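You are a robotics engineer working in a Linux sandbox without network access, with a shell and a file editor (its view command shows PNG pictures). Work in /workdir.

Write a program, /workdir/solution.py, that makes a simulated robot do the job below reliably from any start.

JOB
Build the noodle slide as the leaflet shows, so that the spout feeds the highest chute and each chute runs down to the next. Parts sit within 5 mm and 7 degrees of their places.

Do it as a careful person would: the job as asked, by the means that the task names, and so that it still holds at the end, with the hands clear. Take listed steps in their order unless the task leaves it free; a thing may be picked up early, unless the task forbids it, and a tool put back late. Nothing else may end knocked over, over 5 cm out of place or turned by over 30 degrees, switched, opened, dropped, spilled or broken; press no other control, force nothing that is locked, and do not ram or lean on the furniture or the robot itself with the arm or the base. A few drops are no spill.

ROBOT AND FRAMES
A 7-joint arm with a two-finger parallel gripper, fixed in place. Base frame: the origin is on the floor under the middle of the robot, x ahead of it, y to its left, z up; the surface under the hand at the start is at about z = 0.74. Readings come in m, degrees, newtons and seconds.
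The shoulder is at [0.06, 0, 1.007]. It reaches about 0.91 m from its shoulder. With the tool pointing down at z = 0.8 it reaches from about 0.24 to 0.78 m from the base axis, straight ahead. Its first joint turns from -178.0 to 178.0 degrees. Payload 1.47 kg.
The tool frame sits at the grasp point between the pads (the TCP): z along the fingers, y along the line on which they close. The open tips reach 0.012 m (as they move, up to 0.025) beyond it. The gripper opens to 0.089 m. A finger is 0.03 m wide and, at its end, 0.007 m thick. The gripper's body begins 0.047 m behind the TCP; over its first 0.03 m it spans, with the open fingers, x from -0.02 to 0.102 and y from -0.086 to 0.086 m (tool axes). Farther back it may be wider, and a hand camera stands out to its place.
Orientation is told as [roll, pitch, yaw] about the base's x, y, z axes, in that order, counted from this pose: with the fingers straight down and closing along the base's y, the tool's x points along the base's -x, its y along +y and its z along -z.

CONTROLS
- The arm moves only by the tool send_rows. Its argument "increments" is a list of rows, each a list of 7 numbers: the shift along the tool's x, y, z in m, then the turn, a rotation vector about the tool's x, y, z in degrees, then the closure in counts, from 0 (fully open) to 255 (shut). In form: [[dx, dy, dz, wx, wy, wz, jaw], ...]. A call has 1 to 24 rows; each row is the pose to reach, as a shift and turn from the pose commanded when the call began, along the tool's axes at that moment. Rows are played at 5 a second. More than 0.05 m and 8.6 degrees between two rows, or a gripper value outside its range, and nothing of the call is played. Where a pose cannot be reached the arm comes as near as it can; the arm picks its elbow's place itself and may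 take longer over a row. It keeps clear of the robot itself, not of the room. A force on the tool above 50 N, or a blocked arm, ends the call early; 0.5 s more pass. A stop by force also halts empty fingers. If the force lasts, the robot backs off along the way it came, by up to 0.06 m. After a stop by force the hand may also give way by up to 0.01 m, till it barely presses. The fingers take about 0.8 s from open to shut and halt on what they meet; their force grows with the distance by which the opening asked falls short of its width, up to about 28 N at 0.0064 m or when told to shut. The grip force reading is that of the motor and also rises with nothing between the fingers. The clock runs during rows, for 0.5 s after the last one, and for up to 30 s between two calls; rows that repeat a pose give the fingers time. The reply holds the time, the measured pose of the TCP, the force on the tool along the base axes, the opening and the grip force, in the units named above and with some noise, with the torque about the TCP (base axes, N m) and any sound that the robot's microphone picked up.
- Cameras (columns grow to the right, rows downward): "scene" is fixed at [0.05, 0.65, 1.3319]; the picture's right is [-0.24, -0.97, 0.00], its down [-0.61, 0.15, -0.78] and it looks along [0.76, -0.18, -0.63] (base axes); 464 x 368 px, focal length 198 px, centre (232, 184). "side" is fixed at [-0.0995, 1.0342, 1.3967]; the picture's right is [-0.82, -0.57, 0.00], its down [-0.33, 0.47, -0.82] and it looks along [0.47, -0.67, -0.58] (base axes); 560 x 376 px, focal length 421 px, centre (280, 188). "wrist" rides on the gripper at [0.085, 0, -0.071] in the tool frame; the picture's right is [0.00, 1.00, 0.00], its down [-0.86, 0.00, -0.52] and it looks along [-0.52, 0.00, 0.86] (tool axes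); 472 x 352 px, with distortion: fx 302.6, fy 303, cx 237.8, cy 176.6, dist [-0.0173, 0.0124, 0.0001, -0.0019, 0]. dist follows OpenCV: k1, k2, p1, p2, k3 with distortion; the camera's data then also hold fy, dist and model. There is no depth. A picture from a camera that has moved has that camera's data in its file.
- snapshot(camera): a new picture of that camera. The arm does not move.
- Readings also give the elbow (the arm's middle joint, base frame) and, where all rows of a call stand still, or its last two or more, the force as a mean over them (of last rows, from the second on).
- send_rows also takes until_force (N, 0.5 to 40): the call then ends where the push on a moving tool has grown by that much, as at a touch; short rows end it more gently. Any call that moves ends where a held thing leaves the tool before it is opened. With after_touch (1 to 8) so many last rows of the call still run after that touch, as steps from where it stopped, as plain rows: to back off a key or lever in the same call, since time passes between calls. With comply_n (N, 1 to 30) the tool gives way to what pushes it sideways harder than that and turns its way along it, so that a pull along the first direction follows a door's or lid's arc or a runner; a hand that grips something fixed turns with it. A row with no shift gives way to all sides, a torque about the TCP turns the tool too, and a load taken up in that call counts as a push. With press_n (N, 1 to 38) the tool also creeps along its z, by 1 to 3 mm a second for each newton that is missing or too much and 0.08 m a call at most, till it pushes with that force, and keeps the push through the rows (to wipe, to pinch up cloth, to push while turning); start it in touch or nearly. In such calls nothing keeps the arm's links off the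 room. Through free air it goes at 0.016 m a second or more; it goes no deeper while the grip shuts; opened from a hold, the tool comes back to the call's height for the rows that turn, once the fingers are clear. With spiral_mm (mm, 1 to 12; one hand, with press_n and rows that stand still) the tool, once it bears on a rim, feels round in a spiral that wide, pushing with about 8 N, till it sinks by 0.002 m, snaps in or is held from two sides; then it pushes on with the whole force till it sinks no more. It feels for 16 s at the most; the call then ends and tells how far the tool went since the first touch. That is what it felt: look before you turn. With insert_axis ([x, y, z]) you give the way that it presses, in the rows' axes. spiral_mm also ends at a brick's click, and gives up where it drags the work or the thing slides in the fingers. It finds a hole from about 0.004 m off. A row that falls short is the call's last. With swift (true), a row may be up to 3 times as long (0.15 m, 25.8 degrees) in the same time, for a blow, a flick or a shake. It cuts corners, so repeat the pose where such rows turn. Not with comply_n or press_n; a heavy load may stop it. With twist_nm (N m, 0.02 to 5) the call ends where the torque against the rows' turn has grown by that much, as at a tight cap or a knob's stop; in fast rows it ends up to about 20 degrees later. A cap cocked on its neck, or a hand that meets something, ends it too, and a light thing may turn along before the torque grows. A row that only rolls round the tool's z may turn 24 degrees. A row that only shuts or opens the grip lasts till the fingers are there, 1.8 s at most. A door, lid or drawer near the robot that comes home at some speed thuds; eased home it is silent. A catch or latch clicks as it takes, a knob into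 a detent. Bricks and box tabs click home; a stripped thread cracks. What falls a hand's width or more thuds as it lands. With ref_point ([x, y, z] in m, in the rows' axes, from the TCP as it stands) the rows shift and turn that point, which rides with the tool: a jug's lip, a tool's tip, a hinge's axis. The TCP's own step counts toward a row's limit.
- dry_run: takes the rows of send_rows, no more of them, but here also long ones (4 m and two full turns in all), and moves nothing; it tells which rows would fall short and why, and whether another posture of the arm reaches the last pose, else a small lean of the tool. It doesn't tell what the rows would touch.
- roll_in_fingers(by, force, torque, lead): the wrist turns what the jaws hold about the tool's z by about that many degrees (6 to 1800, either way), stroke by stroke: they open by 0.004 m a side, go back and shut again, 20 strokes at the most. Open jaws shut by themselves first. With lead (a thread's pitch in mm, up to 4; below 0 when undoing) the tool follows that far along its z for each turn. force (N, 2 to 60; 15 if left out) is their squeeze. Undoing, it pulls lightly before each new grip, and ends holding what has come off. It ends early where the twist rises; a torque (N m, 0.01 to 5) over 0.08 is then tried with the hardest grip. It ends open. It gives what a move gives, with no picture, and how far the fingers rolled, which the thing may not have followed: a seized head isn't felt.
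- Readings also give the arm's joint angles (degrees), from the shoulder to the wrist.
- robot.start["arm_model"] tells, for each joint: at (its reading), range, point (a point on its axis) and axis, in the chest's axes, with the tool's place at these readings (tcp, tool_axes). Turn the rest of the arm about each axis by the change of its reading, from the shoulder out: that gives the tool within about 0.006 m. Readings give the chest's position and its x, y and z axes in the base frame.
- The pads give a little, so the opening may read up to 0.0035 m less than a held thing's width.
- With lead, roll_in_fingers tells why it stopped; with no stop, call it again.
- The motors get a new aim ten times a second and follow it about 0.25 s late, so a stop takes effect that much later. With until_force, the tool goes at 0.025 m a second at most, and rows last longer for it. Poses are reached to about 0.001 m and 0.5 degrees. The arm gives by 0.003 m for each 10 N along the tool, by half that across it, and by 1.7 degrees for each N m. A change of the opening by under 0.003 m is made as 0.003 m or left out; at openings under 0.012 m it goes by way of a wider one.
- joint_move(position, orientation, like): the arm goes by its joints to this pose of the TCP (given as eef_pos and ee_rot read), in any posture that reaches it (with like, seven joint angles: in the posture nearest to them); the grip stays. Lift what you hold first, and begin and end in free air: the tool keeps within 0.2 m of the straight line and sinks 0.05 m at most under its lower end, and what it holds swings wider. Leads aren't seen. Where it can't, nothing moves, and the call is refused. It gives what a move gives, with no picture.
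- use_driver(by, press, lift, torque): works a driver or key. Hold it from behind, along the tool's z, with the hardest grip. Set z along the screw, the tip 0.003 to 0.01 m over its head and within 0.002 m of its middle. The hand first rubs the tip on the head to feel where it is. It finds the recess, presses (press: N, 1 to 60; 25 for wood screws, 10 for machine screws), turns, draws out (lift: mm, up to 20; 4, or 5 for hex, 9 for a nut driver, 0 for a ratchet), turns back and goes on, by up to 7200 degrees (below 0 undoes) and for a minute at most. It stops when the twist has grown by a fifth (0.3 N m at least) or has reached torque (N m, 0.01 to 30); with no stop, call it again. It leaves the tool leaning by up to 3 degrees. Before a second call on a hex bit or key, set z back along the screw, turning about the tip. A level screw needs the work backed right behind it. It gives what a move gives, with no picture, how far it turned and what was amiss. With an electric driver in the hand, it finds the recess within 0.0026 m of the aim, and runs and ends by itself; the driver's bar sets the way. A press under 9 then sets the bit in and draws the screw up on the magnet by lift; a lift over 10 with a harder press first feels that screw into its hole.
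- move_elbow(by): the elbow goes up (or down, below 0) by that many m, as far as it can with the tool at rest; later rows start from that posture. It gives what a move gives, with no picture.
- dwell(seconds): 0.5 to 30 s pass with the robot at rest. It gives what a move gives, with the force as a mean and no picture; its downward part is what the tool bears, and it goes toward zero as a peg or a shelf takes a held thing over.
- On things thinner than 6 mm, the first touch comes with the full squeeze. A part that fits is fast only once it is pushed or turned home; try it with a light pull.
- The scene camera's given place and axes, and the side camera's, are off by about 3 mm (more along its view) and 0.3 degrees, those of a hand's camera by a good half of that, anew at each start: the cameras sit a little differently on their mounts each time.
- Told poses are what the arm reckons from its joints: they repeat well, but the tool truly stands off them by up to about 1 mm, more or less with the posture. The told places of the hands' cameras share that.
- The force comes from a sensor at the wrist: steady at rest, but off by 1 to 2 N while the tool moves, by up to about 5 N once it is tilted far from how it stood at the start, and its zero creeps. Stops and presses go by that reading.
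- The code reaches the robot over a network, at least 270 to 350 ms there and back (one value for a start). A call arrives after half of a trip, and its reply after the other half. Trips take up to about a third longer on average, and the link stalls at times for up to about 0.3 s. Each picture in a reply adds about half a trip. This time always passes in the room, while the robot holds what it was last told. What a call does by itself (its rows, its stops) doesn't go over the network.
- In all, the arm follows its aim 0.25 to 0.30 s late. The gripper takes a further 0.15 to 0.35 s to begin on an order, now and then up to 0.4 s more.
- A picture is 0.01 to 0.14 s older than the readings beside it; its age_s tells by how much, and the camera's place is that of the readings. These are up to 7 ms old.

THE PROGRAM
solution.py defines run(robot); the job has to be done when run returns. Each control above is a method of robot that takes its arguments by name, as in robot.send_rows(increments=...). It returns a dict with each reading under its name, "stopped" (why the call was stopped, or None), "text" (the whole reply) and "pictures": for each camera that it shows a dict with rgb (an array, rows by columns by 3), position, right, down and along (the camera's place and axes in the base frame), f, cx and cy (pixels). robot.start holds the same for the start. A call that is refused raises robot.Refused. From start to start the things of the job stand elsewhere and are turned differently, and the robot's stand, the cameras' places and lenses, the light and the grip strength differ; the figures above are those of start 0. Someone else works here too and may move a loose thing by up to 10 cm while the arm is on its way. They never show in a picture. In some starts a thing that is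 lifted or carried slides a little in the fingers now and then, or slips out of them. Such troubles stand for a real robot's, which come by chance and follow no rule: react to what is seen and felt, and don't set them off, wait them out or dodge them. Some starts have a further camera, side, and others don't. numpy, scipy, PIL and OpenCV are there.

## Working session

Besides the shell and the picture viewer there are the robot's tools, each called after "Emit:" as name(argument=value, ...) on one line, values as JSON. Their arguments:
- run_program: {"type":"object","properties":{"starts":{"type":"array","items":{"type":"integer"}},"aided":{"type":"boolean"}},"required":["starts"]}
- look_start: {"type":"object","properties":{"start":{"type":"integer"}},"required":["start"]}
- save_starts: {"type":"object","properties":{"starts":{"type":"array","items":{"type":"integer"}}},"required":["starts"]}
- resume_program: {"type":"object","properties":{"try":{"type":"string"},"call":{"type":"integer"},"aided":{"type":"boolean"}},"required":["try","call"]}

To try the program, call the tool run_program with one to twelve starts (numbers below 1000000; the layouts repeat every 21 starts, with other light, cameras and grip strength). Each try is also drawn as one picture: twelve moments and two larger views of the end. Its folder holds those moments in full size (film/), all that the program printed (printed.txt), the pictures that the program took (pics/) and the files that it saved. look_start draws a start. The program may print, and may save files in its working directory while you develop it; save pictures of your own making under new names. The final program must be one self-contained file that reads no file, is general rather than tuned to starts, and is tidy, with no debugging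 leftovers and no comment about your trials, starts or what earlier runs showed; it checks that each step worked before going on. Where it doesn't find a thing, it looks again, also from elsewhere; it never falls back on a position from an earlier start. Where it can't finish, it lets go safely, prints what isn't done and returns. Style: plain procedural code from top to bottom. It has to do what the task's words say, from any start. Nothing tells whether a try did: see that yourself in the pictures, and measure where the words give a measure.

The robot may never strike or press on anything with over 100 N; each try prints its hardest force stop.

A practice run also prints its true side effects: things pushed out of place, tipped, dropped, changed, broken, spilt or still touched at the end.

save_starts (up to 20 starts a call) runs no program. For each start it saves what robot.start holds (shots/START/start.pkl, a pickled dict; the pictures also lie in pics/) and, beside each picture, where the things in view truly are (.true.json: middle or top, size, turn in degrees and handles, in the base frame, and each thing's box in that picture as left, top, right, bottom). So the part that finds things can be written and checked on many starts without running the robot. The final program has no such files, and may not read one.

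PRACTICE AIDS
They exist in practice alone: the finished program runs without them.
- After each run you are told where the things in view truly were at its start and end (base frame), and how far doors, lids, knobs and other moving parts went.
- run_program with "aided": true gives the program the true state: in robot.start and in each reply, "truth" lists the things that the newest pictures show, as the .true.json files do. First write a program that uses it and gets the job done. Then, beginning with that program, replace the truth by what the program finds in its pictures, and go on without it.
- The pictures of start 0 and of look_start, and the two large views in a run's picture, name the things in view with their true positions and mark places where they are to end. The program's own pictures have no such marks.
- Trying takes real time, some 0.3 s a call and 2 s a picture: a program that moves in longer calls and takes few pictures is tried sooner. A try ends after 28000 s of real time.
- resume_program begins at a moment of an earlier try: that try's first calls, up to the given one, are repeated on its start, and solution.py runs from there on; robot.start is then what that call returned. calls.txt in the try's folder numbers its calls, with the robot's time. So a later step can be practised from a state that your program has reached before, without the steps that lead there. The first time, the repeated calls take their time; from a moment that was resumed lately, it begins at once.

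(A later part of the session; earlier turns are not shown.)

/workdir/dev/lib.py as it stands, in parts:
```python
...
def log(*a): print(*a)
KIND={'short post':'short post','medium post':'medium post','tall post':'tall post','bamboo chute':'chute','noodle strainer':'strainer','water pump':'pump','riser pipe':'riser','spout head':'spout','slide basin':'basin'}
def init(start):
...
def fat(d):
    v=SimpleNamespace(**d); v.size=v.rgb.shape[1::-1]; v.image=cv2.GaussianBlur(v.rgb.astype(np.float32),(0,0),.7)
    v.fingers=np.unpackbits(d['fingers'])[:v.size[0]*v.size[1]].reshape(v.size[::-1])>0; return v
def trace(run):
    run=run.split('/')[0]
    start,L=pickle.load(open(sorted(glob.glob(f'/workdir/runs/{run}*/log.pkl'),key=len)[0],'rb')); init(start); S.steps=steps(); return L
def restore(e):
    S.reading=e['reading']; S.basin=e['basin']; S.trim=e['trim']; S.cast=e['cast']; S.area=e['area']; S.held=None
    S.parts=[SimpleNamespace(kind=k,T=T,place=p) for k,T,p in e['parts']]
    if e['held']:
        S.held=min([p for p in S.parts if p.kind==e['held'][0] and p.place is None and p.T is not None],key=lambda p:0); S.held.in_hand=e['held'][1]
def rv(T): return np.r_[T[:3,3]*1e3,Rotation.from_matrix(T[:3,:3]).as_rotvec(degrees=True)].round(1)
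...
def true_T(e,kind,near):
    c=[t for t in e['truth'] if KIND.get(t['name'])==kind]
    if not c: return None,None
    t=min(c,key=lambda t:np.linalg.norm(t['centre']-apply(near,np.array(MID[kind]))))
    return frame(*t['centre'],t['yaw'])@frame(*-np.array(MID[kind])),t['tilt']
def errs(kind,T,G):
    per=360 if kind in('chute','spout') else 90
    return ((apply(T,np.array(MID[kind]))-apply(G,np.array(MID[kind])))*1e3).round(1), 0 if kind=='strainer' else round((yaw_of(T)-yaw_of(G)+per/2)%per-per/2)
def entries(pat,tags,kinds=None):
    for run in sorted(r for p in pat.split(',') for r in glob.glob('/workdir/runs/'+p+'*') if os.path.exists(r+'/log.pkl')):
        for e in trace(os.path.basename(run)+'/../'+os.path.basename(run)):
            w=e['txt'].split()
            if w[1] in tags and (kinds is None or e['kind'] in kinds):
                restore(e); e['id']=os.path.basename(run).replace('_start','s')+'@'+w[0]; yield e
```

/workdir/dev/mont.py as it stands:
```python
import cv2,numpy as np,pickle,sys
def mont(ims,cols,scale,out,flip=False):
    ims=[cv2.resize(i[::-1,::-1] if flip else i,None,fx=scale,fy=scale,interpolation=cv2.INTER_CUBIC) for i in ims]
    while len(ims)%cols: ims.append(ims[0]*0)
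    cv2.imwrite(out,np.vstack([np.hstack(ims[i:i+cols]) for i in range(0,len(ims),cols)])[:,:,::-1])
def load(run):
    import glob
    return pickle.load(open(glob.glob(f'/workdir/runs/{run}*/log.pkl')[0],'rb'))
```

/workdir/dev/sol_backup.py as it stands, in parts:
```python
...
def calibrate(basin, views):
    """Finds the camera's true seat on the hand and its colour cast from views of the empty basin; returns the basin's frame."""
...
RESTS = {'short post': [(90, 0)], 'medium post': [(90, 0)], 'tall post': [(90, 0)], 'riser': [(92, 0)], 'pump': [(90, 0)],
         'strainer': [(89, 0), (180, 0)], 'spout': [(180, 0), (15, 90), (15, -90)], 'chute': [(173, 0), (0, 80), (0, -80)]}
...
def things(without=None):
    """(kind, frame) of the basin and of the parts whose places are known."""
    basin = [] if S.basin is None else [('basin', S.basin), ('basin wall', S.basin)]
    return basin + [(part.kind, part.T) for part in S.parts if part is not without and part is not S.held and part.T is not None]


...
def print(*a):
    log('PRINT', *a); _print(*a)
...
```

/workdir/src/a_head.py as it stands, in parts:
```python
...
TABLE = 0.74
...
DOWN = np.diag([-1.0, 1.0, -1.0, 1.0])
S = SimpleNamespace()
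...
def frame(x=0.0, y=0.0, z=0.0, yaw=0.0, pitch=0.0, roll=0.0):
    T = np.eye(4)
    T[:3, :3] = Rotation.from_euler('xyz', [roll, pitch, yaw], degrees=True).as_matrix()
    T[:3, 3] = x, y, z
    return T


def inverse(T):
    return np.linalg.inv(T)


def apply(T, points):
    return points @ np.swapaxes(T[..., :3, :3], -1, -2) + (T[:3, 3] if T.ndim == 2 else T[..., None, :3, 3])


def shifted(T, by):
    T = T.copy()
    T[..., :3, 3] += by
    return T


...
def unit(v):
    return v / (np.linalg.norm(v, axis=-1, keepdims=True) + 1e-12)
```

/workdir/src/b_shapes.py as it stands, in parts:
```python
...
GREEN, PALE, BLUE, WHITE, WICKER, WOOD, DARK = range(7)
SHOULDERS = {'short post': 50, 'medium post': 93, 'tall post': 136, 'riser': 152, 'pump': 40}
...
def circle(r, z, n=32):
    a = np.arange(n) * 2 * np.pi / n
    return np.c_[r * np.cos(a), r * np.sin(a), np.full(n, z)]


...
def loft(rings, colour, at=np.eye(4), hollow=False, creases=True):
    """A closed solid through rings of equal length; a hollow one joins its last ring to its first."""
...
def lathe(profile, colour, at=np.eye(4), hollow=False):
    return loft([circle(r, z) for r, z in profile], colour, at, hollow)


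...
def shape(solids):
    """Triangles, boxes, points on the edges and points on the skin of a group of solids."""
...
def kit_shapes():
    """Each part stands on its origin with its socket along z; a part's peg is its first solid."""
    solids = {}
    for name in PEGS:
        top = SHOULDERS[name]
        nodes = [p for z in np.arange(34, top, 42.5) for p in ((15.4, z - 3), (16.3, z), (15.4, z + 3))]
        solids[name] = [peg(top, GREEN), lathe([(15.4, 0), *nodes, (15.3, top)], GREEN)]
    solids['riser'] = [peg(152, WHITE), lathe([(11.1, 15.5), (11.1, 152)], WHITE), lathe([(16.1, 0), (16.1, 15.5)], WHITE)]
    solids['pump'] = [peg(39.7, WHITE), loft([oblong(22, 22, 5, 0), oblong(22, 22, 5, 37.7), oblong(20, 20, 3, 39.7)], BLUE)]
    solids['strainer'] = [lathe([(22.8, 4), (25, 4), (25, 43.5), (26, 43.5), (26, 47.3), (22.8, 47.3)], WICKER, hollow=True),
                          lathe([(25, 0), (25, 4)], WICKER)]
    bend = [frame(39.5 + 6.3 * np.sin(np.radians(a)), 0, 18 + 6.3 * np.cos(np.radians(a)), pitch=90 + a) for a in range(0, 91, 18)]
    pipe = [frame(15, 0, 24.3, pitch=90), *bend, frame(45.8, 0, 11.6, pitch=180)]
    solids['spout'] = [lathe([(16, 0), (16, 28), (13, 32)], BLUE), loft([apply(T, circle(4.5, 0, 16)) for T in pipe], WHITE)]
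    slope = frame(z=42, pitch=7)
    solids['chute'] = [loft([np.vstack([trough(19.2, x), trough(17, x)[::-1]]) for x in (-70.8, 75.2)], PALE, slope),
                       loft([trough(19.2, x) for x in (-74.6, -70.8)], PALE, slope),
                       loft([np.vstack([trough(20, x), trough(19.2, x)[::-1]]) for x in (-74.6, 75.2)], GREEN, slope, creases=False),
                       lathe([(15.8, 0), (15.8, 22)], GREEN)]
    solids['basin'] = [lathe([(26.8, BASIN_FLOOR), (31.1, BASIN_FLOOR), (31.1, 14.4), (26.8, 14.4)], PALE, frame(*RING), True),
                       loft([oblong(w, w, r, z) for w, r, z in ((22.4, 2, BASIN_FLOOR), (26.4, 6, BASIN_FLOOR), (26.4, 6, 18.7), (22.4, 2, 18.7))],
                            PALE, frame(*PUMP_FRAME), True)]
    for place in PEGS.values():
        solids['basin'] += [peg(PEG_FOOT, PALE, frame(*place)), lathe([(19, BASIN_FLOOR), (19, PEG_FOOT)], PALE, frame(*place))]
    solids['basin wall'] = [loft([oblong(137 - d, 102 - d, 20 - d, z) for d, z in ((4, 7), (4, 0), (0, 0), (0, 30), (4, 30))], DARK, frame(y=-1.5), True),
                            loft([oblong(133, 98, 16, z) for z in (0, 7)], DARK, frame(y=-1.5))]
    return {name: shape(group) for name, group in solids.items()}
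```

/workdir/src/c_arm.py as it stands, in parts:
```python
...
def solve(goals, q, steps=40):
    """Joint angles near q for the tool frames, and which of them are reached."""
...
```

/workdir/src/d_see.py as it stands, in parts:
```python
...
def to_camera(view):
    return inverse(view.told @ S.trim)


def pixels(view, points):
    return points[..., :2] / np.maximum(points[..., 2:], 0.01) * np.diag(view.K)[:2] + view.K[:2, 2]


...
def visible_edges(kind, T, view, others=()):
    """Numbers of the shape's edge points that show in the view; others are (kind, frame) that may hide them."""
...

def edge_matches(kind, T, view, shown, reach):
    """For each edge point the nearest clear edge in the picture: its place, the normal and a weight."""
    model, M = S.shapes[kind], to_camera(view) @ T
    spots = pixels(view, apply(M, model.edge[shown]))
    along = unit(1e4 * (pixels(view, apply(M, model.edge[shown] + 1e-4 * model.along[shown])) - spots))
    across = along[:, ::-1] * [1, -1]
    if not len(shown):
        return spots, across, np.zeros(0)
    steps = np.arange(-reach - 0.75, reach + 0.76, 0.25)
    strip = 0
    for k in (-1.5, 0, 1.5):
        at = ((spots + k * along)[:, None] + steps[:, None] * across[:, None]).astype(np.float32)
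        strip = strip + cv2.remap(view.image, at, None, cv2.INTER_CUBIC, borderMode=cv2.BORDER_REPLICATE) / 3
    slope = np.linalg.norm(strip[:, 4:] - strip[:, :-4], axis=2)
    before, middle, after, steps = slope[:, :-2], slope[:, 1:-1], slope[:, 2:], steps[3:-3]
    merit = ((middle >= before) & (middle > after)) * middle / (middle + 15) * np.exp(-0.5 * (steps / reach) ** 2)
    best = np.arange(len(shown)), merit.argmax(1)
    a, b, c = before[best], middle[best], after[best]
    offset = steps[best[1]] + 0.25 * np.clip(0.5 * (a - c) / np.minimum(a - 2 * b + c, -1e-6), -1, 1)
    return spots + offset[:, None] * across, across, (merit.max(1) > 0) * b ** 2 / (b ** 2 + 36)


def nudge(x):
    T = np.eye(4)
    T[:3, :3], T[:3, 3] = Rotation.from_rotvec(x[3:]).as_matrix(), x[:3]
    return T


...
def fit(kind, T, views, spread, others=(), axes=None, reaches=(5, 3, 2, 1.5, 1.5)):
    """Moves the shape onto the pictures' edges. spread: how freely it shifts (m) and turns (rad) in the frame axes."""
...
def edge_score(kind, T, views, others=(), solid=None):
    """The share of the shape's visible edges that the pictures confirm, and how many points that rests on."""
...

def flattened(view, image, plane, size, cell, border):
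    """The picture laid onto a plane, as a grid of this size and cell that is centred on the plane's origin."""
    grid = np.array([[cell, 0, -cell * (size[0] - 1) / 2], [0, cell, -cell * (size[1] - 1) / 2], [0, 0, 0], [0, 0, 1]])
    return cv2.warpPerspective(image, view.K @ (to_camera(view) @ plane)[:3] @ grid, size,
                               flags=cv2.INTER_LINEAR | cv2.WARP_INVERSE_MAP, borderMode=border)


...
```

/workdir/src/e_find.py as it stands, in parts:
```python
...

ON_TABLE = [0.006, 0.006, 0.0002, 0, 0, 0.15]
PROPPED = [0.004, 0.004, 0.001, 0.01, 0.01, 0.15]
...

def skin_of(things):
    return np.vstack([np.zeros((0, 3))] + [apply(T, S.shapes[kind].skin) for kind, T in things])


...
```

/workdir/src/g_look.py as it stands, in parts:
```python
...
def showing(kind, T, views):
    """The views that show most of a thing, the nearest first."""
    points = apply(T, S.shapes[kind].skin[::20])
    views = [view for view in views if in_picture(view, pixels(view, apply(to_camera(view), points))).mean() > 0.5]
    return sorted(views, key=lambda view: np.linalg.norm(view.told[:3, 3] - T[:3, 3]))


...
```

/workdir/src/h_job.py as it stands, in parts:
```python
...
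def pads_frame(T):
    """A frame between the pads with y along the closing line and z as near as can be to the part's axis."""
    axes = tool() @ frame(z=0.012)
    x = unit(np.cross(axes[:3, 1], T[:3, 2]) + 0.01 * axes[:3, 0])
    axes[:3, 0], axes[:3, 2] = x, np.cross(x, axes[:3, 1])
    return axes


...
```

```bash
cd /workdir && cat > dev/t21.py <<'E'
from lib import *
import lib
D=[]
for e in entries('014,017',('near','held')):
    k=e['kind']; G,tilt=true_T(e,k,e['T'])
    if G is None or tilt or abs(G[2,3]-TABLE)>.002 or np.linalg.norm(errs(k,e['T'],G)[0])>25: continue
    G[2,3]=TABLE+.0008; D.append((k,fat(e['view']),G,S.trim))
src=open('/workdir/src/d_see.py').read(); src=src[src.index('def edge_matches'):src.index('def nudge')]
def variant(sig,sat):
    s=src.replace("    slope = np","    if reach>2: strip=ndimage.gaussian_filter1d(strip,%s*reach,axis=1,mode='nearest')\n    slope = np"%sig if sig else "    slope = np").replace('middle + 15','middle + %s'%sat)
    exec(s,lib.__dict__)
def bench(kinds):
    rng=np.random.default_rng(0); res={}
    for k,v,G,trim in D:
        if k not in kinds: continue
        S.trim=trim; out=[]
        for n in range(4):
            T=shifted(G,np.r_[rng.normal(0,.002,2),0])@frame(yaw=rng.normal(0,2))
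            T=fit(k,T,[v],[.004,.004,.001,0,0,.05],reaches=(9,6,3,2,1.5)); out.append((edge_score(k,T,[v])[0],T))
        B=max(out,key=lambda o:o[0])
        res.setdefault(k,[]).append((np.mean([np.linalg.norm((T-B[1])[:2,3])<.0007 for s,T in out]),B[0],np.linalg.norm((B[1]-G)[:2,3])*1e3))
    return ' '.join('%s %.2f/%.2f/%.1f'%(k[:4],*np.mean(r,0)) for k,r in res.items())
if sys.argv[1]=='a':
  for sig,sat in ((0,15),(.6,15),(0,50),(.6,50),(1,100)):
    variant(sig,sat); print(sig,sat,bench(('short post','tall post','riser','chute','pump','spout')),flush=True)
else:
  M={'old':S.shapes['strainer'],
   'simple':shape([lathe([(22.7,4),(24.9,4),(24.9,43.3),(26.2,43.3),(26.2,47.7),(22.7,47.7)],WICKER,hollow=True),lathe([(24.9,0),(24.9,4)],WICKER,)]),
   'rim':shape([lathe([(22.7,43.3),(26.2,43.3),(26.2,47.9),(22.7,47.9)],WICKER,hollow=True),loft([circle(r,z) for r,z in [(22.7,1),(24.9,1),(24.9,43.3),(22.7,43.3)]],WICKER,hollow=True,creases=False),loft([circle(24.5,z) for z in (0,1)],WICKER,creases=False)])}
  for name,m in M.items():
   S.shapes['strainer']=m
   for sig,sat in ((0,15),(.6,15),(0,50),(.6,50),(1,100)):
    variant(sig,sat); print(name,sig,sat,bench(('strainer',)),flush=True)
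E
cd dev; export OMP_NUM_THREADS=1; (python t21.py a > /tmp/a.txt & python t21.py b > /tmp/b.txt; wait); cat /tmp/a.txt /tmp/b.txt
```

```text
0 15 pump 0.95/0.79/1.6 shor 0.91/0.63/1.8 tall 1.00/0.67/1.1 chut 0.76/0.76/1.9 rise 0.94/0.64/1.5 spou 0.96/0.85/1.9
0.6 15 pump 0.96/0.78/1.6 shor 0.89/0.63/1.8 tall 1.00/0.67/1.1 chut 0.78/0.77/1.9 rise 0.94/0.64/1.5 spou 0.96/0.86/1.9
0 50 pump 0.95/0.78/1.6 shor 0.89/0.63/1.8 tall 1.00/0.67/1.1 chut 0.77/0.76/1.9 rise 1.00/0.64/1.5 spou 0.96/0.86/1.9
0.6 50 pump 0.98/0.78/1.6 shor 0.91/0.63/1.8 tall 1.00/0.67/1.1 chut 0.82/0.77/2.0 rise 0.97/0.64/1.5 spou 0.96/0.85/1.9
1 100 pump 0.96/0.78/1.6 shor 0.91/0.63/1.7 tall 1.00/0.67/1.1 chut 0.79/0.77/2.0 rise 1.00/0.64/1.5 spou 0.96/0.85/1.9
old 0 15 stra 0.56/0.62/2.2
old 0.6 15 stra 0.44/0.62/2.2
old 0 50 stra 0.53/0.61/2.2
old 0.6 50 stra 0.48/0.61/2.2
old 1 100 stra 0.45/0.61/2.3
simple 0 15 stra 0.52/0.63/2.1
simple 0.6 15 stra 0.50/0.62/2.2
simple 0 50 stra 0.70/0.62/2.3
simple 0.6 50 stra 0.59/0.62/2.3
simple 1 100 stra 0.48/0.61/2.3
rim 0 15 stra 0.52/0.63/2.2
rim 0.6 15 stra 0.47/0.63/2.2
rim 0 50 stra 0.52/0.62/2.2
rim 0.6 50 stra 0.52/0.62/2.2
rim 1 100 stra 0.48/0.62/2.3
```

```bash
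cd /workdir && python - <<'E'
f='src/d_see.py'
s=open(f).read()
a=s.index('def edge_matches('); b=s.index('def flattened(')
s=s[:a]+'''def edge_peaks(kind, T, view, shown, reach):
    """Looks across each edge point: its place, the normal, and for each step along that an edge's offset and weight."""
    model, M = S.shapes[kind], to_camera(view) @ T
    spots = pixels(view, apply(M, model.edge[shown]))
    along = unit(1e4 * (pixels(view, apply(M, model.edge[shown] + 1e-4 * model.along[shown])) - spots))
    across, steps = along[:, ::-1] * [1, -1], np.arange(-reach - 0.75, reach + 0.76, 0.25)
    strip = np.zeros((len(shown), len(steps), 3))
    for k in (-1.5, 0, 1.5) if len(shown) else ():
        at = ((spots + k * along)[:, None] + steps[:, None] * across[:, None]).astype(np.float32)
        strip += cv2.remap(view.image, at, None, cv2.INTER_CUBIC, borderMode=cv2.BORDER_REPLICATE) / 3
    slope = np.linalg.norm(strip[:, 4:] - strip[:, :-4], axis=2)
    a, b, c = slope[:, :-2], slope[:, 1:-1], slope[:, 2:]
    offsets = steps[3:-3] + 0.25 * np.clip(0.5 * (a - c) / np.minimum(a - 2 * b + c, -1e-6), -1, 1)
    return spots, across, offsets, ((b >= a) & (b > c)) * (0.7 * b ** 2 / (b ** 2 + 36) + 0.3 * b / (b + 25))


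def edge_matches(kind, T, view, shown, reach):
    """For each edge point the nearest clear edge in the picture: its place, the normal and a weight."""
    spots, across, offsets, weights = edge_peaks(kind, T, view, shown, reach)
    best = np.arange(len(shown)), (weights * np.exp(-0.5 * (offsets / (1.5 * reach)) ** 2)).argmax(1)
    return spots + offsets[best][:, None] * across, across, weights[best]


def nudge(x):
    T = np.eye(4)
    T[:3, :3], T[:3, 3] = Rotation.from_rotvec(x[3:]).as_matrix(), x[:3]
    return T


def slopes(misses, x):
    miss = misses(x)
    return miss, np.array([(misses(x + 1e-5 * e) - miss) / 1e-5 for e in np.eye(len(x))]).T


def robust_step(misses, weights, x, spread, scale):
    """One robust least-squares step on x, which is drawn toward zero by its spread."""
    miss, J = slopes(misses, x)
    J, step = J * spread, np.zeros(len(x))
    for _ in range(6):
        w = weights / (1 + ((miss + J @ step) / scale) ** 2)
        step = -np.linalg.solve(J.T @ (J * w[:, None]) + 4 * np.eye(len(x)), J.T @ (w * miss) + 4 * x / spread)
    return x + step * spread


def best_step(misses, peaks, x, spread):
    """Tries a shrinking swarm of steps on x; returns the one that lays most edge points on peaks."""
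    rng = np.random.default_rng(0)
    rows = rng.permutation(len(peaks))[:300]
    J, peaks = slopes(misses, x)[1][rows].astype(np.float32), np.pad(peaks[rows], [(0, 0), (12, 12)])
    shape = np.linalg.cholesky(inverse(J.T @ J / max(1, len(rows)) / (peaks.shape[1] / 14) ** 2 + np.diag(spread ** -2.0)))
    swarm, offsets = np.zeros((1, 6)), np.arange(-12, 13) / 4
    for size, blur in ((1, 1.6), (0.4, 1.1), (0.2, 0.8), (0.1, 0.7), (0.05, 0.7)):
        swarm = np.vstack([swarm, swarm[rng.integers(len(swarm), size=600)] + size * rng.normal(size=(600, 6)) @ shape.T])
        merit = ndimage.grey_dilation(np.log(peaks + 1e-3), structure=-0.5 * (offsets[None] / blur) ** 2)
        at = np.clip(4 * swarm.astype(np.float32) @ J.T + peaks.shape[1] / 2, 0, peaks.shape[1] - 1).astype(int)
        score = np.exp(merit)[np.arange(len(rows)), at].sum(1) - 0.004 * len(rows) * (((x + swarm) / spread) ** 2).sum(1)
        swarm = swarm[np.argsort(-score)[:20]]
    return x + swarm[0]


def fit(kind, T, views, spread, others=(), axes=None, reaches=(6, 2, 1.5)):
    """Moves the shape onto the pictures' edges. spread: how freely it shifts (m) and turns (rad) in the frame axes."""
    axes = frame(*T[:3, 3]) if axes is None else axes
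    local, x, spread = inverse(axes) @ T, np.zeros(6), np.array(spread) + 1e-7
    edge, cameras = S.shapes[kind].edge, [to_camera(view) for view in views]
    for reach in reaches:
        shown = [visible_edges(kind, T, view, others) for view in views]
        found = [(edge_peaks if reach > 3 else edge_matches)(kind, T, view, k, reach) for view, k in zip(views, shown)]

        def misses(x):
            at = axes @ nudge(x) @ local
            return np.concatenate([((pixels(view, apply(camera @ at, edge[k])) - spots) * across).sum(1)
                                   for view, camera, k, (spots, across, *_) in zip(views, cameras, shown, found)])

        weights = np.concatenate([each[-1] for each in found])
        if len(weights):
            x = best_step(misses, weights, x, spread) if reach > 3 else robust_step(misses, weights, x, spread, 0.35 * reach)
        T = axes @ nudge(x) @ local
    return T


def edge_score(kind, T, views, others=(), solid=None, blur=0.8):
    """The share of the shape's visible edges that the pictures confirm, and how many points that rests on."""
    marks = []
    for view in views:
        shown = visible_edges(kind, T, view, others)
        shown = shown if solid is None else shown[S.shapes[kind].solid[shown] == solid]
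        _, _, offsets, weights = edge_peaks(kind, T, view, shown, round(2.5 * blur))
        marks += list((weights * np.exp(-0.5 * (offsets / blur) ** 2)).max(1))
    return sum(marks) / max(1, len(marks)), len(marks)


'''+s[b:]
open(f,'w').write(s)
E
cat > dev/t21.py <<'E'
from lib import *
D=[]
for e in entries('014,017',('near','held')):
    k=e['kind']; G,tilt=true_T(e,k,e['T'])
    if G is None or tilt or abs(G[2,3]-TABLE)>.002 or np.linalg.norm(errs(k,e['T'],G)[0])>25: continue
    G[2,3]=TABLE+.0008; D.append((k,fat(e['view']),G,S.trim))
def bench(kinds,reaches,sd=.002):
    rng=np.random.default_rng(0); res={}; t0=time.time(); N=0
    for k,v,G,trim in D:
        if k not in kinds: continue
        S.trim=trim; out=[]
        for n in range(4):
            T=shifted(G,np.r_[rng.normal(0,sd,2),0])@frame(yaw=rng.normal(0,2)); N+=1
            T=fit(k,T,[v],[.004,.004,.001,0,0,.05],reaches=reaches); out.append((edge_score(k,T,[v])[0],T))
        B=max(out,key=lambda o:o[0])
        res.setdefault(k,[]).append((np.mean([np.linalg.norm((T-B[1])[:2,3])<.0007 for s,T in out]),B[0],np.linalg.norm((B[1]-G)[:2,3])*1e3))
    return ' '.join('%s %.2f/%.2f/%.1f'%(k[:4],*np.mean(r,0)) for k,r in res.items())+' %.0f ms'%((time.time()-t0)/N*1e3)
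for sd in (.002,.004):
  for reaches in ((12,2,1.5),(16,5,1.5)): print(sd,reaches,bench(RESTS,reaches,sd),flush=True)
E
cd dev; OMP_NUM_THREADS=1 python t21.py
```

```text
0.002 (12, 2, 1.5) stra 0.81/0.57/2.3 pump 0.96/0.69/1.6 shor 0.86/0.55/1.9 medi 0.92/0.54/1.4 tall 1.00/0.57/1.1 chut 0.86/0.69/2.0 rise 1.00/0.57/1.5 spou 0.96/0.76/1.9 24 ms
0.002 (16, 5, 1.5) stra 0.94/0.58/2.3 pump 0.98/0.69/1.6 shor 0.95/0.55/1.9 medi 1.00/0.54/1.4 tall 1.00/0.58/1.1 chut 0.95/0.69/2.0 rise 1.00/0.57/1.5 spou 0.96/0.75/1.8 39 ms
0.004 (12, 2, 1.5) stra 0.55/0.57/2.3 pump 0.71/0.67/1.7 shor 0.70/0.53/1.8 medi 0.81/0.54/1.4 tall 0.86/0.57/1.1 chut 0.60/0.69/2.0 rise 0.88/0.57/1.5 spou 0.79/0.75/1.9 27 ms
0.004 (16, 5, 1.5) stra 0.80/0.57/2.3 pump 0.86/0.69/1.6 shor 0.86/0.55/1.9 medi 0.92/0.54/1.4 tall 1.00/0.58/1.2 chut 0.82/0.69/2.0 rise 0.94/0.57/1.5 spou 0.93/0.75/1.9 41 ms
```

```bash
cd /workdir && cat > dev/t22.py <<'E'
from lib import *
for run in ('014_start10','017_start0','017_start1','017_start2','017_start8','017_start9','017_start17'):
    sv=[(e,[fat(d) for d in e['views']]) for e in entries(run+'/',('survey',))] or None
    L=trace(run); e=[e for e in L if e['txt'].split()[1]=='survey'][0]; restore(e); views=[fat(d) for d in e['views']]; B=S.basin; t0=S.trim
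    close=[fat(x['view']) for x in L if x['txt'].split()[1] in('put','hand') and x['kind'] in('strainer','pump') and np.allclose(x['basin'],B,atol=.004)][:4]
    N=[]
    for x in L:
        if x['txt'].split()[1]=='near':
            restore(x); G,tilt=true_T(x,x['kind'],x['T'])
            if G is not None and not tilt and abs(G[2,3]-TABLE)<.002 and np.linalg.norm(errs(x['kind'],x['T'],G)[0])<25: G[2,3]=TABLE; N.append((x['kind'],fat(x['view']),G))
    def zs(): return ' '.join('%s%.1f'%(k[:2],(fit(k,G,[v],[.004,.004,.003,0,0,.03],reaches=(8,2,1.5,1.5))[2,3]-TABLE)*1e3) for k,v,G in N[:10])
    S.trim=t0; print(run[4:],rv(t0),zs())
    calibrate(B,views+close*2); print('   close',rv(S.trim),zs())
E
cd dev; sed -i "s#for p in pat.split(',') for r in glob.glob('/workdir/runs/'+p+'\*')#for p in pat.split(',') for r in glob.glob('/workdir/runs/'+(p[:-1] if p[-1]=='/' else p+'*'))#" lib.py; OMP_NUM_THREADS=1 python t22.py
```

```text
start10 [ 1.2  1.7  0.4  0.1 -0.   0.1] st1.1 pu1.8 sh1.1 me0.6 ta1.4 ch0.8 ch0.7 ch0.1 ri1.1 ri1.7
   close [0.2 0.4 0.6 0.  0.1 0.1] st0.5 pu1.1 sh0.4 me-0.1 ta0.5 ch0.2 ch0.2 ch-0.4 ri0.3 ri0.8
start0 [-0.2 -0.4  0.5  0.   0.  -0.2] st0.4 pu1.6 sh2.1 me2.4 ta2.1 ch1.7 ch1.1 ch1.5 ch1.0 ch0.7
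   close [-1.2 -0.9  0.3 -0.   0.1 -0.2] st0.4 pu1.4 sh2.1 me2.4 ta2.1 ch1.7 ch1.0 ch1.9 ch1.1 ch0.6
start1 [ 1.3  2.8 -5.4  0.1 -0.1  0.2] st1.8 pu2.9 sh2.6 me2.1
   close [ 2.3  0.9 -4.9 -0.1 -0.2  0.1] st1.9 pu1.8 sh1.6 me0.9
start2 [ 1.4  1.4  3.5 -0.1 -0.2 -0. ] st0.4 pu1.9 sh1.6 me-0.0 ta1.0 ch0.9 ch-0.2 ch-0.6 ri2.5 sp1.3
   close [ 0.9  1.1  3.5 -0.2 -0.1 -0. ] st0.4 pu1.9 sh1.4 me-0.3 ta0.9 ch0.8 ch-0.2 ch-0.6 ri2.3 sp1.2
start8 [-0.3  2.8  4.6  0.   0.  -0. ] st1.8 pu1.6 sh0.9 me1.0 ta1.0 ch0.1 ch1.0 ch0.8 ri1.5 sp0.8
   close [-1.1  1.3  4.8 -0.1  0.1  0. ] st1.1 pu1.0 sh0.2 me0.1 ta-0.0 ch-0.7 ch0.2 ch-0.9 ri0.3 sp0.1
start9 [ 0.8 -1.7 -3.  -0.1  0.1  0.3] st-0.4 st-0.0 pu1.2 sh0.4
   close [ 0.9 -1.  -2.9 -0.   0.1  0.3] st-0.2 st0.2 pu1.3 sh0.5
start17 [ 1.3 -0.6 -1.7  0.1 -0.1 -0.1] st2.1 pu1.5 sh1.9 me1.4 ta0.6 ch0.4 ch-0.0 ch-0.3 ch-0.1 ch0.5
   close [ 1.6 -0.9 -1.9  0.1 -0.1 -0.1] st2.3 pu1.6 sh1.9 me1.3 ta0.6 ch0.6 ch0.2 ch-0.1 ch0.1 ch0.7
```

```bash
cd /workdir && cat src/a_head.py > solution.py && cat >> solution.py <<'E'


def run(robot):
    R=[robot.start]
    def tool(): return frame(*R[0]['eef_pos'], *R[0]['ee_rot'][::-1]) @ DOWN
    def line(goal,step,**o):
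        move = inverse(tool()) @ goal
        turn = Rotation.from_matrix(move[:3, :3]).as_rotvec(degrees=True)
        n = min(22,max(1, int(np.ceil(max(np.linalg.norm(move[:3, 3]) / step, np.linalg.norm(turn) / 6)))))
        rows=[[*(move[:3, 3] * k / n).tolist(), *(turn * k / n).tolist(), 255] for k in range(1, n + 1)]
        R[0]=robot.send_rows(increments=rows+rows[-1:]*(not o),**o)
    H=tool(); out=open('out.txt','w')
    def show(tag):
        tr={t['name']:t for t in R[0].get('truth') or []}
        print(tag,((inverse(H)@tool())[:3,3]*1e3).round(1),R[0]['ee_rot'],R[0]['contact_force'],[(tr[n]['centre'][:2],tr[n]['yaw']) for n in ('slide basin',) if n in tr],'|',(R[0]['stopped'] or '')[-50:],file=out,flush=True)
    def touch(x,y,yaw):
        A=H@frame(x/1e3,y/1e3,0,yaw); line(A,.006)
        line(A@frame(z=.011),.003,until_force=3); show('touch %s %s %s'%(x,y,yaw))
    def up():
        for k in range(2): line(shifted(tool(),[0,0,H[2,3]-tool()[2,3]]),.006)
    still=[[0,0,0,0,0,0,255]]
    for x,y,yaw in ((0,0,0),(-2,2,0),(-3.5,-1.5,4)):
        touch(x,y,yaw); line(tool()@frame(z=.017),.001,comply_n=2,until_force=10); show('  V2'); up()
        touch(x,y,yaw)
        try:
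            R[0]=robot.send_rows(increments=still*20,press_n=8,comply_n=1.5,insert_axis=[0.05,0,0.9987]); show('  V3')
            R[0]=robot.send_rows(increments=still*6,press_n=1,insert_axis=[0.05,0,0.9987]); show('  ease')
            line(tool()@frame(z=-.005),.005); show('  -5')
        except robot.Refused as e: print(e,file=out)
        up()
    touch(0,0,0); line(tool()@frame(z=.017),.002,until_force=14); show('  V1'); up()
E
```

```text
(no output)
```

Emit:
resume_program(try="014_start10", call=79, aided=true)

```text
start 10: the program ran to its end; ended at 223 s after 41 calls; force stops 0; side effects: slide short is still touched; picture: runs/018_start10/film.png
truly, at the start (base frame, m): short post middle [0.61, 0.084, 0.772], turned -93.0 degrees; bamboo chute middle [0.39, 0.447, 0.766], turned -91.0 degrees; medium post middle [0.388, 0.203, 0.794], turned 53.0 degrees; bamboo chute middle [0.469, 0.565, 0.766], turned -88.0 degrees; tall post middle [0.677, 0.154, 0.815], turned 90.0 degrees; bamboo chute middle [0.596, 0.562, 0.766], turned -117.0 degrees; noodle strainer middle [0.317, 0.549, 0.764], turned -15.0 degrees; water pump middle [0.35, 0.083, 0.767], turned 31.0 degrees; riser pipe middle [0.512, 0.078, 0.823], turned 100.0 degrees; spout head middle [0.4, 0.0, 0.756], turned -46.0 degrees; plate hoop middle [0.484, -0.115, 0.776], turned -180.0 degrees; plate hoop middle [0.432, -0.115, 0.776], turned -180.0 degrees; plate hoop middle [0.536, -0.115, 0.776], turned -180.0 degrees; plate hoop middle [0.38, -0.115, 0.776], turned -180.0 degrees; plate hoop middle [0.588, -0.115, 0.776], turned -180.0 degrees; plate hoop middle [0.64, -0.115, 0.776], turned -180.0 degrees
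truly, at the end (base frame, m): short post middle [0.479, 0.295, 0.803], turned -89.0 degrees; bamboo chute middle [0.39, 0.447, 0.766], turned -91.0 degrees; medium post middle [0.388, 0.203, 0.794], turned 53.0 degrees; bamboo chute middle [0.469, 0.565, 0.766], turned -88.0 degrees; tall post middle [0.677, 0.154, 0.815], turned 90.0 degrees; bamboo chute middle [0.596, 0.562, 0.766], turned -117.0 degrees; noodle strainer middle [0.484, 0.383, 0.771], turned -10.0 degrees; water pump middle [0.607, 0.425, 0.774], turned 90.0 degrees; spout head middle [0.4, 0.0, 0.756], turned -46.0 degrees; slide basin middle [0.543, 0.324, 0.755], turned -90.0 degrees; leaflet middle [0.852, 0.341, 0.873], turned -90.0 degrees; plate hoop middle [0.484, -0.115, 0.776], turned -180.0 degrees; plate hoop middle [0.432, -0.115, 0.776], turned -180.0 degrees; plate hoop middle [0.38, -0.115, 0.776], turned -180.0 degrees; plate hoop middle [0.64, -0.115, 0.776], turned -180.0 degrees
```

```bash
cd /workdir && cut -c1-250 runs/018_start10/out.txt
```

```text
touch 0 0 0 [ 0.5 -0.7  4.5] [0.1, 0.1, -168.0] [-0.3, 0.3, 0.3] [([0.545, 0.325], -90.0)] | es on the row's line, as far along as the tool got
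  V2 [-1.1 -1.6  6.5] [0.1, 0.0, -168.0] [-0.7, -0.1, 0.4] [([0.545, 0.325], -90.0)] | es on the row's line, as far along as the tool got
touch 0 0 0 [ 0.2 -0.2  4.9] [0.1, 0.1, -168.0] [-0.7, 0.4, 0.2] [([0.545, 0.325], -90.0)] | es on the row's line, as far along as the tool got
  V3 [-1.2 -0.8 17.7] [0.0, -0.1, -168.0] [-1.4, 0.0, 7.1] [([0.545, 0.325], -90.0)] | 
  ease [-1.7 -0.7 17.6] [-0.1, -0.1, -168.0] [2.3, 2.0, 1.4] [([0.545, 0.325], -90.0)] | 
  -5 [-2.9 -0.  14. ] [0.0, -0.5, -167.9] [0.7, 0.9, -0.5] [([0.544, 0.324], -90.0)] | 
touch -2 2 0 [-2.1  0.9  5.9] [0.2, 0.0, -168.4] [-0.3, 0.5, 0.4] [([0.544, 0.324], -90.0)] | es on the row's line, as far along as the tool got
  V2 [-2.1  1.   6. ] [0.0, -0.2, -168.3] [-0.1, 1.1, 0.5] [([0.544, 0.324], -90.0)] | es on the row's line, as far along as the tool got
touch -2 2 0 [-1.4  1.3  5.6] [0.0, -0.1, -168.3] [-0.4, 1.1, 0.4] [([0.544, 0.324], -90.0)] | es on the row's line, as far along as the tool got
  V3 [-2.4 -0.  17.5] [-0.1, -0.2, -168.3] [-2.0, -0.4, 9.0] [([0.544, 0.324], -90.0)] | 
  ease [-2.9  0.1 17.5] [-0.2, -0.4, -168.3] [0.8, 2.6, 2.0] [([0.544, 0.324], -90.0)] | 
  -5 [-3.6  1.1 14.4] [0.0, -0.6, -168.3] [0.1, 1.5, -0.7] [([0.543, 0.323], -90.0)] | 
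touch -3.5 -1.5 4 [-3.  -1.6  4.1] [-0.2, 0.0, -171.8] [0.0, -0.1, 0.4] [([0.543, 0.323], -90.0)] | es on the row's line, as far along as the tool got
  V2 [-3.2 -0.1  6.1] [0.3, -0.1, -172.1] [0.0, 0.1, 0.3] [([0.543, 0.324], -90.0)] | es on the row's line, as far along as the tool got
touch -3.5 -1.5 4 [-3.1 -1.   4.9] [-0.1, 0.2, -172.2] [0.0, -1.1, 0.4] [([0.543, 0.324], -90.0)] | es on the row's line, as far along as the tool got
  V3 [-3.9  0.2  6.8] [0.6, 0.2, -171.6] [-0.1, -0.9, 7.3] [([0.543, 0.324], -90.0)] | 
  ease [-4.   0.7  5.9] [0.5, 0.1, -171.7] [1.1, 1.6, 2.3] [([0.543, 0.324], -90.0)] | 
  -5 [-5.8  1.6  2.5] [0.7, -0.2, -171.8] [0.3, 0.3, -0.2] [([0.543, 0.324], -90.0)] | 
touch 0 0 0 [-0.1 -0.5  3.7] [0.2, 0.2, -168.1] [-0.9, 0.5, 0.0] [([0.543, 0.324], -90.0)] | es on the row's line, as far along as the tool got
  V1 [ 0.3 -0.4  4.4] [-0.1, -0.2, -167.6] [-0.3, 0.2, 0.3] [([0.543, 0.324], -90.0)] | es on the row's line, as far along as the tool got
```

```bash
cd /workdir
python - <<'E'
def sub(f,a,b):
    s=open(f).read(); assert s.count(a)==1,(f,a,s.count(a)); open(f,'w').write(s.replace(a,b))
def between(f,a,b,new):
    s=open(f).read(); i=s.index(a); j=s.index(b,i) if b else len(s); open(f,'w').write(s[:i]+new+s[j:])
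open('/workdir/dev/ed.py','w').write('''def sub(f,a,b):
    f='/workdir/src/'+f; s=open(f).read(); assert s.count(a)==1,(f,a,s.count(a)); open(f,'w').write(s.replace(a,b))
def between(f,a,b,new):
    f='/workdir/src/'+f; s=open(f).read(); i=s.index(a); j=s.index(b,i) if b else len(s); open(f,'w').write(s[:i]+new+s[j:])
''')
E
cd dev && python - <<'E'
from ed import *
sub('b_shapes.py',"(22.8, 4), (25, 4), (25, 43.5), (26, 43.5), (26, 47.3), (22.8, 47.3)","(22.7, 4), (24.9, 4), (24.9, 43.3), (26.2, 43.3), (26.2, 47.7), (22.7, 47.7)")
sub('b_shapes.py',"lathe([(25, 0), (25, 4)], WICKER)","lathe([(24.9, 0), (24.9, 4)], WICKER)")
sub('d_see.py',"def fit(kind, T, views, spread, others=(), axes=None, reaches=(6, 2, 1.5)):","def fit(kind, T, views, spread, others=(), axes=None, reaches=None):")
sub('d_see.py',"""    for reach in reaches:
        shown = [visible_edges(kind""","""    wide = int(np.clip(3.2 / np.linalg.norm(views[0].told[:3, 3] - apply(T, edge).mean(0)), 6, 18))
    for reach in reaches or (wide, max(4, wide // 3), 2, 1.5):
        shown = [visible_edges(kind""")
between('e_find.py',"ON_TABLE = ","def skin_of",'''ON_TABLE = [0.006, 0.006, 0.001, 0, 0, 0.12]
SNUG = [0.0015, 0.0015, 0.001, 0.012, 0.012, 0.04]
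LOOSE = [0.006, 0.006, 0.005, 0.08, 0.08, 0.12]
FINE, SURE = (4, 2, 1.5), 0.42


def turn_by_detail(kind, T, views, others):
    """Turns a round part about its axis till its square peg or its nozzle matches the pictures."""
    solid, yaws, blur = (1, range(-180, 180, 6), 2) if kind == 'spout' else (0, range(-45, 45, 5), 1.1)
    return max((T @ frame(yaw=yaw) for yaw in yaws), key=lambda at: edge_score(kind, at, views, others, solid, blur)[0])


def settle(kind, T, views, others, spread, axes=None):
    """Fits a guessed part to the views, also turned about its axis; returns its frame and how well its edges are confirmed."""
    views = showing(kind, T, views)[:5]
    if not views:
        return T, 0
    found = [fit(kind, T, views, spread, others, axes)]
    if kind == 'chute':
        turned = T @ frame(yaw=180)
        for _ in range(2):
            turned = fit(kind, turned, views, spread, others, axes)
        found.append(turned)
    elif kind not in ('pump', 'strainer'):
        found = [fit(kind, turn_by_detail(kind, found[0], views, others), views, spread, others, axes, None if kind == 'spout' else FINE)]
    return max(((T, edge_score(kind, T, views, others)[0]) for T in found), key=lambda each: each[1])


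''')
E
cat > t23.py <<'E'
from lib import *
rng=np.random.default_rng(0); res={}; neg={}
t0=time.time(); n=0
for e in entries('014,017',('near','put')):
    k=e['kind']; G,tilt=true_T(e,k,e['T'])
    if G is None or tilt>1 or np.linalg.norm(errs(k,e['T'],G)[0])>25: continue
    n+=1
    if n%2!=int(sys.argv[1]): continue
    v=fat(e['view']); others=[o for o in things() if np.linalg.norm(o[1][:3,3]-e['T'][:3,3])>.02 or o[0]!=k]
    for r in range(2):
        T=shifted(G,np.r_[rng.normal(0,.002,2),0])@frame(yaw={'chute':180*r,'pump':0,'strainer':0}.get(k,rng.uniform(-45,45))+rng.normal(0,2))
        T,sc=settle(k,T,[v],others,ON_TABLE); d,y=errs(k,T,G)
        res.setdefault(k,[]).append(sc)
        if np.linalg.norm(d[:2])>5 or abs(y)>3 or sc<.45: print(e['id'],e['txt'].split()[1],k,d,y,'%.2f'%sc)
    a=rng.uniform(0,6.3); T,sc=settle(k,shifted(G,np.r_[np.cos(a),np.sin(a),0]*rng.uniform(.015,.05)),[v],others,ON_TABLE)
    if np.linalg.norm(errs(k,T,G)[0])>5: neg.setdefault(k,[]).append(sc)
for k in res: print(k,np.percentile(res[k],[0,50]).round(2),'neg',np.sort(neg.get(k,[]))[-3:].round(2))
print(time.time()-t0)
E
export OMP_NUM_THREADS=1; (python t23.py 0 > /tmp/a.txt & python t23.py 1 > /tmp/b.txt; wait); cat /tmp/a.txt /tmp/b.txt
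```

```text
017s0@573 near riser [0.7 1.3 0.5] 15 0.46
017s0@573 near riser [0.7 1.4 0.5] 16 0.46
strainer [0.52 0.63] neg [0.31 0.31 0.37]
pump [0.55 0.62] neg [0.24 0.28 0.28]
short post [0.57 0.6 ] neg [0.23 0.24 0.25]
medium post [0.53 0.61] neg [0.25 0.25 0.3 ]
tall post [0.56 0.58] neg [0.25 0.27 0.3 ]
chute [0.56 0.69] neg [0.58 0.61 0.66]
riser [0.46 0.63] neg [0.24 0.3  0.33]
spout [0.7  0.75] neg [0.18 0.22 0.25]
24.64483141899109
017s0@684 put spout [7.4 3.3 1.3] 24 0.60
strainer [0.52 0.62] neg [0.26 0.27 0.3 ]
pump [0.6  0.65] neg [0.25 0.32 0.33]
short post [0.53 0.57] neg [0.21 0.23 0.24]
medium post [0.54 0.59] neg [0.23 0.23 0.27]
tall post [0.56 0.6 ] neg [0.23 0.25 0.27]
chute [0.55 0.66] neg [0.54 0.61 0.65]
riser [0.57 0.64] neg [0.24 0.36 0.38]
spout [0.6  0.74] neg [0.19 0.3  0.32]
24.22835659980774
```

```bash
cd /workdir/dev && python - <<'E'
from ed import *
between('e_find.py',"def turn_by_detail","def skin_of",'''def confidence(kind, T, views, others):
    """How well the pictures confirm a thing's edges, with a say of their own for those of its telling detail."""
    whole, detail = edge_score(kind, T, views, others)[0], edge_score(kind, T, views, others, True)
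    return (whole + detail[0]) / 2 if detail[1] > 8 else whole


def settle(kind, T, views, others, spread, axes=None):
    """Fits a guessed part to the views, also turned about its axis; returns its frame and its confidence."""
    views = showing(kind, T, views)[:5]
    if not views:
        return T, 0
    first = fit(kind, T, views, spread, others, axes)
    if kind == 'chute':
        turns = [fit(kind, T @ frame(yaw=180), views, spread, others, axes)]
    elif kind == 'spout':
        turns = [max((first @ frame(yaw=yaw) for yaw in range(0, 360, 6)), key=lambda at: edge_score(kind, at, views, others, True, 2)[0])]
    else:
        turns = [first @ frame(yaw=yaw) for yaw in (-30, -15, 15, 30, 45) if kind not in ('pump', 'strainer')]
    found = [first] + [fit(kind, at, views, spread, others, axes, None if kind in ('chute', 'spout') else FINE) for at in turns]
    scores = [confidence(kind, at, views, others) for at in found]
    best = np.argmax(np.add(scores, 0.015 * (np.arange(len(found)) == 0)))
    return found[best], scores[best]


''')
sub('e_find.py',"FINE, SURE = (4, 2, 1.5), 0.42","FINE, SURE = (5, 2, 1.5), 0.42")
sub('d_see.py',"others=(), solid=None, blur=0.8):","others=(), detail=False, blur=0.8):")
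sub('d_see.py',"shown = shown if solid is None else shown[S.shapes[kind].solid[shown] == solid]","shown = shown[S.shapes[kind].detail[shown]] if detail else shown")
sub('b_shapes.py',"""    return {name: shape(group) for name, group in solids.items()}
""","""    shapes = {name: shape(group) for name, group in solids.items()}
    for name, model in shapes.items():
        model.detail = abs(model.along[:, 0]) < 0.5 if name == 'chute' else (model.solid == (name == 'spout')) & (name in (*SHOULDERS, 'spout'))
    shapes['chute'].detail &= abs(shapes['chute'].edge[:, 0]) > 0.05
    return shapes
""")
sub('b_shapes.py',"a part's peg is its first solid.","its telling detail is its peg, its nozzle or its ends.")
E
sed -i "s/    if np.linalg.norm(errs(k,T,G)\[0\])>5: neg.setdefault(k,\[\]).append(sc)/    G=true_T(e,k,T)[0]\n    if np.linalg.norm(errs(k,T,G)[0])>5: neg.setdefault(k,[]).append(sc)/" t23.py
export OMP_NUM_THREADS=1; (python t23.py 0 > /tmp/a.txt & python t23.py 1 > /tmp/b.txt; wait); cat /tmp/a.txt /tmp/b.txt
```

```text
017s0@573 near riser [0.6 1.1 0.6] -36 0.32
017s0@573 near riser [0.7 1.3 0.3] 10 0.31
017s17@230 near medium post [1.3 0.7 0.6] -4 0.62
017s2@271 near medium post [-0.9  0.2 -0.2] -6 0.52
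017s2@451 near riser [-1.1  1.2  1. ] 2 0.39
017s2@451 near riser [-1.2  1.2  0.9] 3 0.39
017s8@244 put tall post [1.3 1.6 1.6] -4 0.55
strainer [0.52 0.63] neg [0.31 0.31 0.37]
pump [0.59 0.61] neg [0.24 0.24 0.33]
short post [0.58 0.61] neg [0.23 0.23 0.25]
medium post [0.52 0.61] neg [0.18 0.19 0.25]
tall post [0.51 0.57] neg [0.24 0.24 0.26]
chute [0.51 0.69] neg [0.41 0.47 0.48]
riser [0.31 0.55] neg [0.2  0.32 0.36]
spout [0.68 0.8 ] neg [0.24 0.27 0.32]
28.600523948669434
017s0@684 put spout [7.4 3.3 1.3] 24 0.47
017s17@465 put tall post [0.7 0.7 0.6] 4 0.51
strainer [0.52 0.62] neg [0.26 0.27 0.3 ]
pump [0.54 0.63] neg [0.28 0.32 0.34]
short post [0.53 0.58] neg [0.21 0.22 0.23]
medium post [0.53 0.6 ] neg [0.21 0.21 0.26]
tall post [0.51 0.6 ] neg [0.22 0.23 0.27]
chute [0.51 0.67] neg [0.44 0.45 0.49]
riser [0.48 0.58] neg [0.16 0.3  0.3 ]
spout [0.47 0.76] neg [0.27 0.33 0.44]
28.33289408683777
```

```bash
cd /workdir/dev && python - <<'E'
from ed import *
sub('e_find.py',"ON_TABLE = [0.006, 0.006, 0.001, 0, 0, 0.12]","ON_TABLE = [0.006, 0.006, 0.0025, 0, 0, 0.15]")
sub('e_find.py',"""    best = np.argmax(np.add(scores, 0.015 * (np.arange(len(found)) == 0)))
    return found[best], scores[best]
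""","""    T = fit(kind, found[np.argmax(np.add(scores, 0.01 * (np.arange(len(found)) == 0)))], views, spread, others, axes, FINE)
    return T, max(confidence(kind, T, views, others), edge_score(kind, T, views, others)[0] * (kind == 'riser'))
""")
E
cat > t24.py <<'E'
from lib import *
rng=np.random.default_rng(0); res={}
for e in entries('014,017',('held',)):
    k=e['kind']; G,tilt=true_T(e,k,e['T'])
    if G is None or tilt>1 or np.linalg.norm(errs(k,e['T'],G)[0])>25: continue
    v=fat(e['view']); others=[o for o in things() if np.linalg.norm(o[1][:3,3]-e['T'][:3,3])>.02 or o[0]!=k]
    for r in range(2):
        T=shifted(G,np.r_[rng.normal(0,.001,2),0])@frame(yaw={'chute':180*r,'pump':0,'strainer':0,'spout':0}.get(k,rng.uniform(-45,45))+rng.normal(0,2))
        T,sc=settle(k,T,[v],others,[.003,.002,.0015,.005,.005,.12],pads_frame(T)); d,y=errs(k,T,G)
        res.setdefault(k,[]).append((sc,y))
        if np.linalg.norm(d[:2])>5 or abs(y)>2 or sc<.45: print(e['id'],e['txt'].split()[1],k,d,y,'%.2f'%sc)
for k in res: print(k,np.percentile(np.array(res[k])[:,0],[0,50]).round(2),np.std(np.array(res[k])[:,1]).round(1))
E
export OMP_NUM_THREADS=1; (python t23.py 0 > /tmp/a.txt & python t24.py > /tmp/b.txt; wait); cat /tmp/a.txt /tmp/b.txt
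```

```text
strainer [0.52 0.64] neg [0.31 0.35 0.37]
pump [0.61 0.65] neg [0.24 0.27 0.32]
short post [0.6  0.61] neg [0.23 0.24 0.25]
medium post [0.55 0.62] neg [0.18 0.21 0.27]
tall post [0.54 0.58] neg [0.24 0.25 0.26]
chute [0.53 0.69] neg [0.39 0.46 0.47]
riser [0.51 0.63] neg [0.23 0.34 0.36]
spout [0.68 0.81] neg [0.2  0.25 0.32]
36.57345223426819
014s10@262 held chute [2.  0.9 2. ] 0 0.39
017s0@239 held tall post [-0.3  1.   1.3] 7 0.49
017s8@215 held tall post [0.7 0.4 2.1] -41 0.33
017s9@242 held pump [0.2 1.4 0. ] -1 0.00
strainer [0.54 0.57] 0.0
pump [0.   0.69] 0.2
short post [0.47 0.55] 0.9
medium post [0.5  0.57] 0.5
tall post [0.33 0.57] 11.7
chute [0.39 0.66] 0.0
riser [0.57 0.63] 0.6
spout [0.71 0.75] 0.5
```

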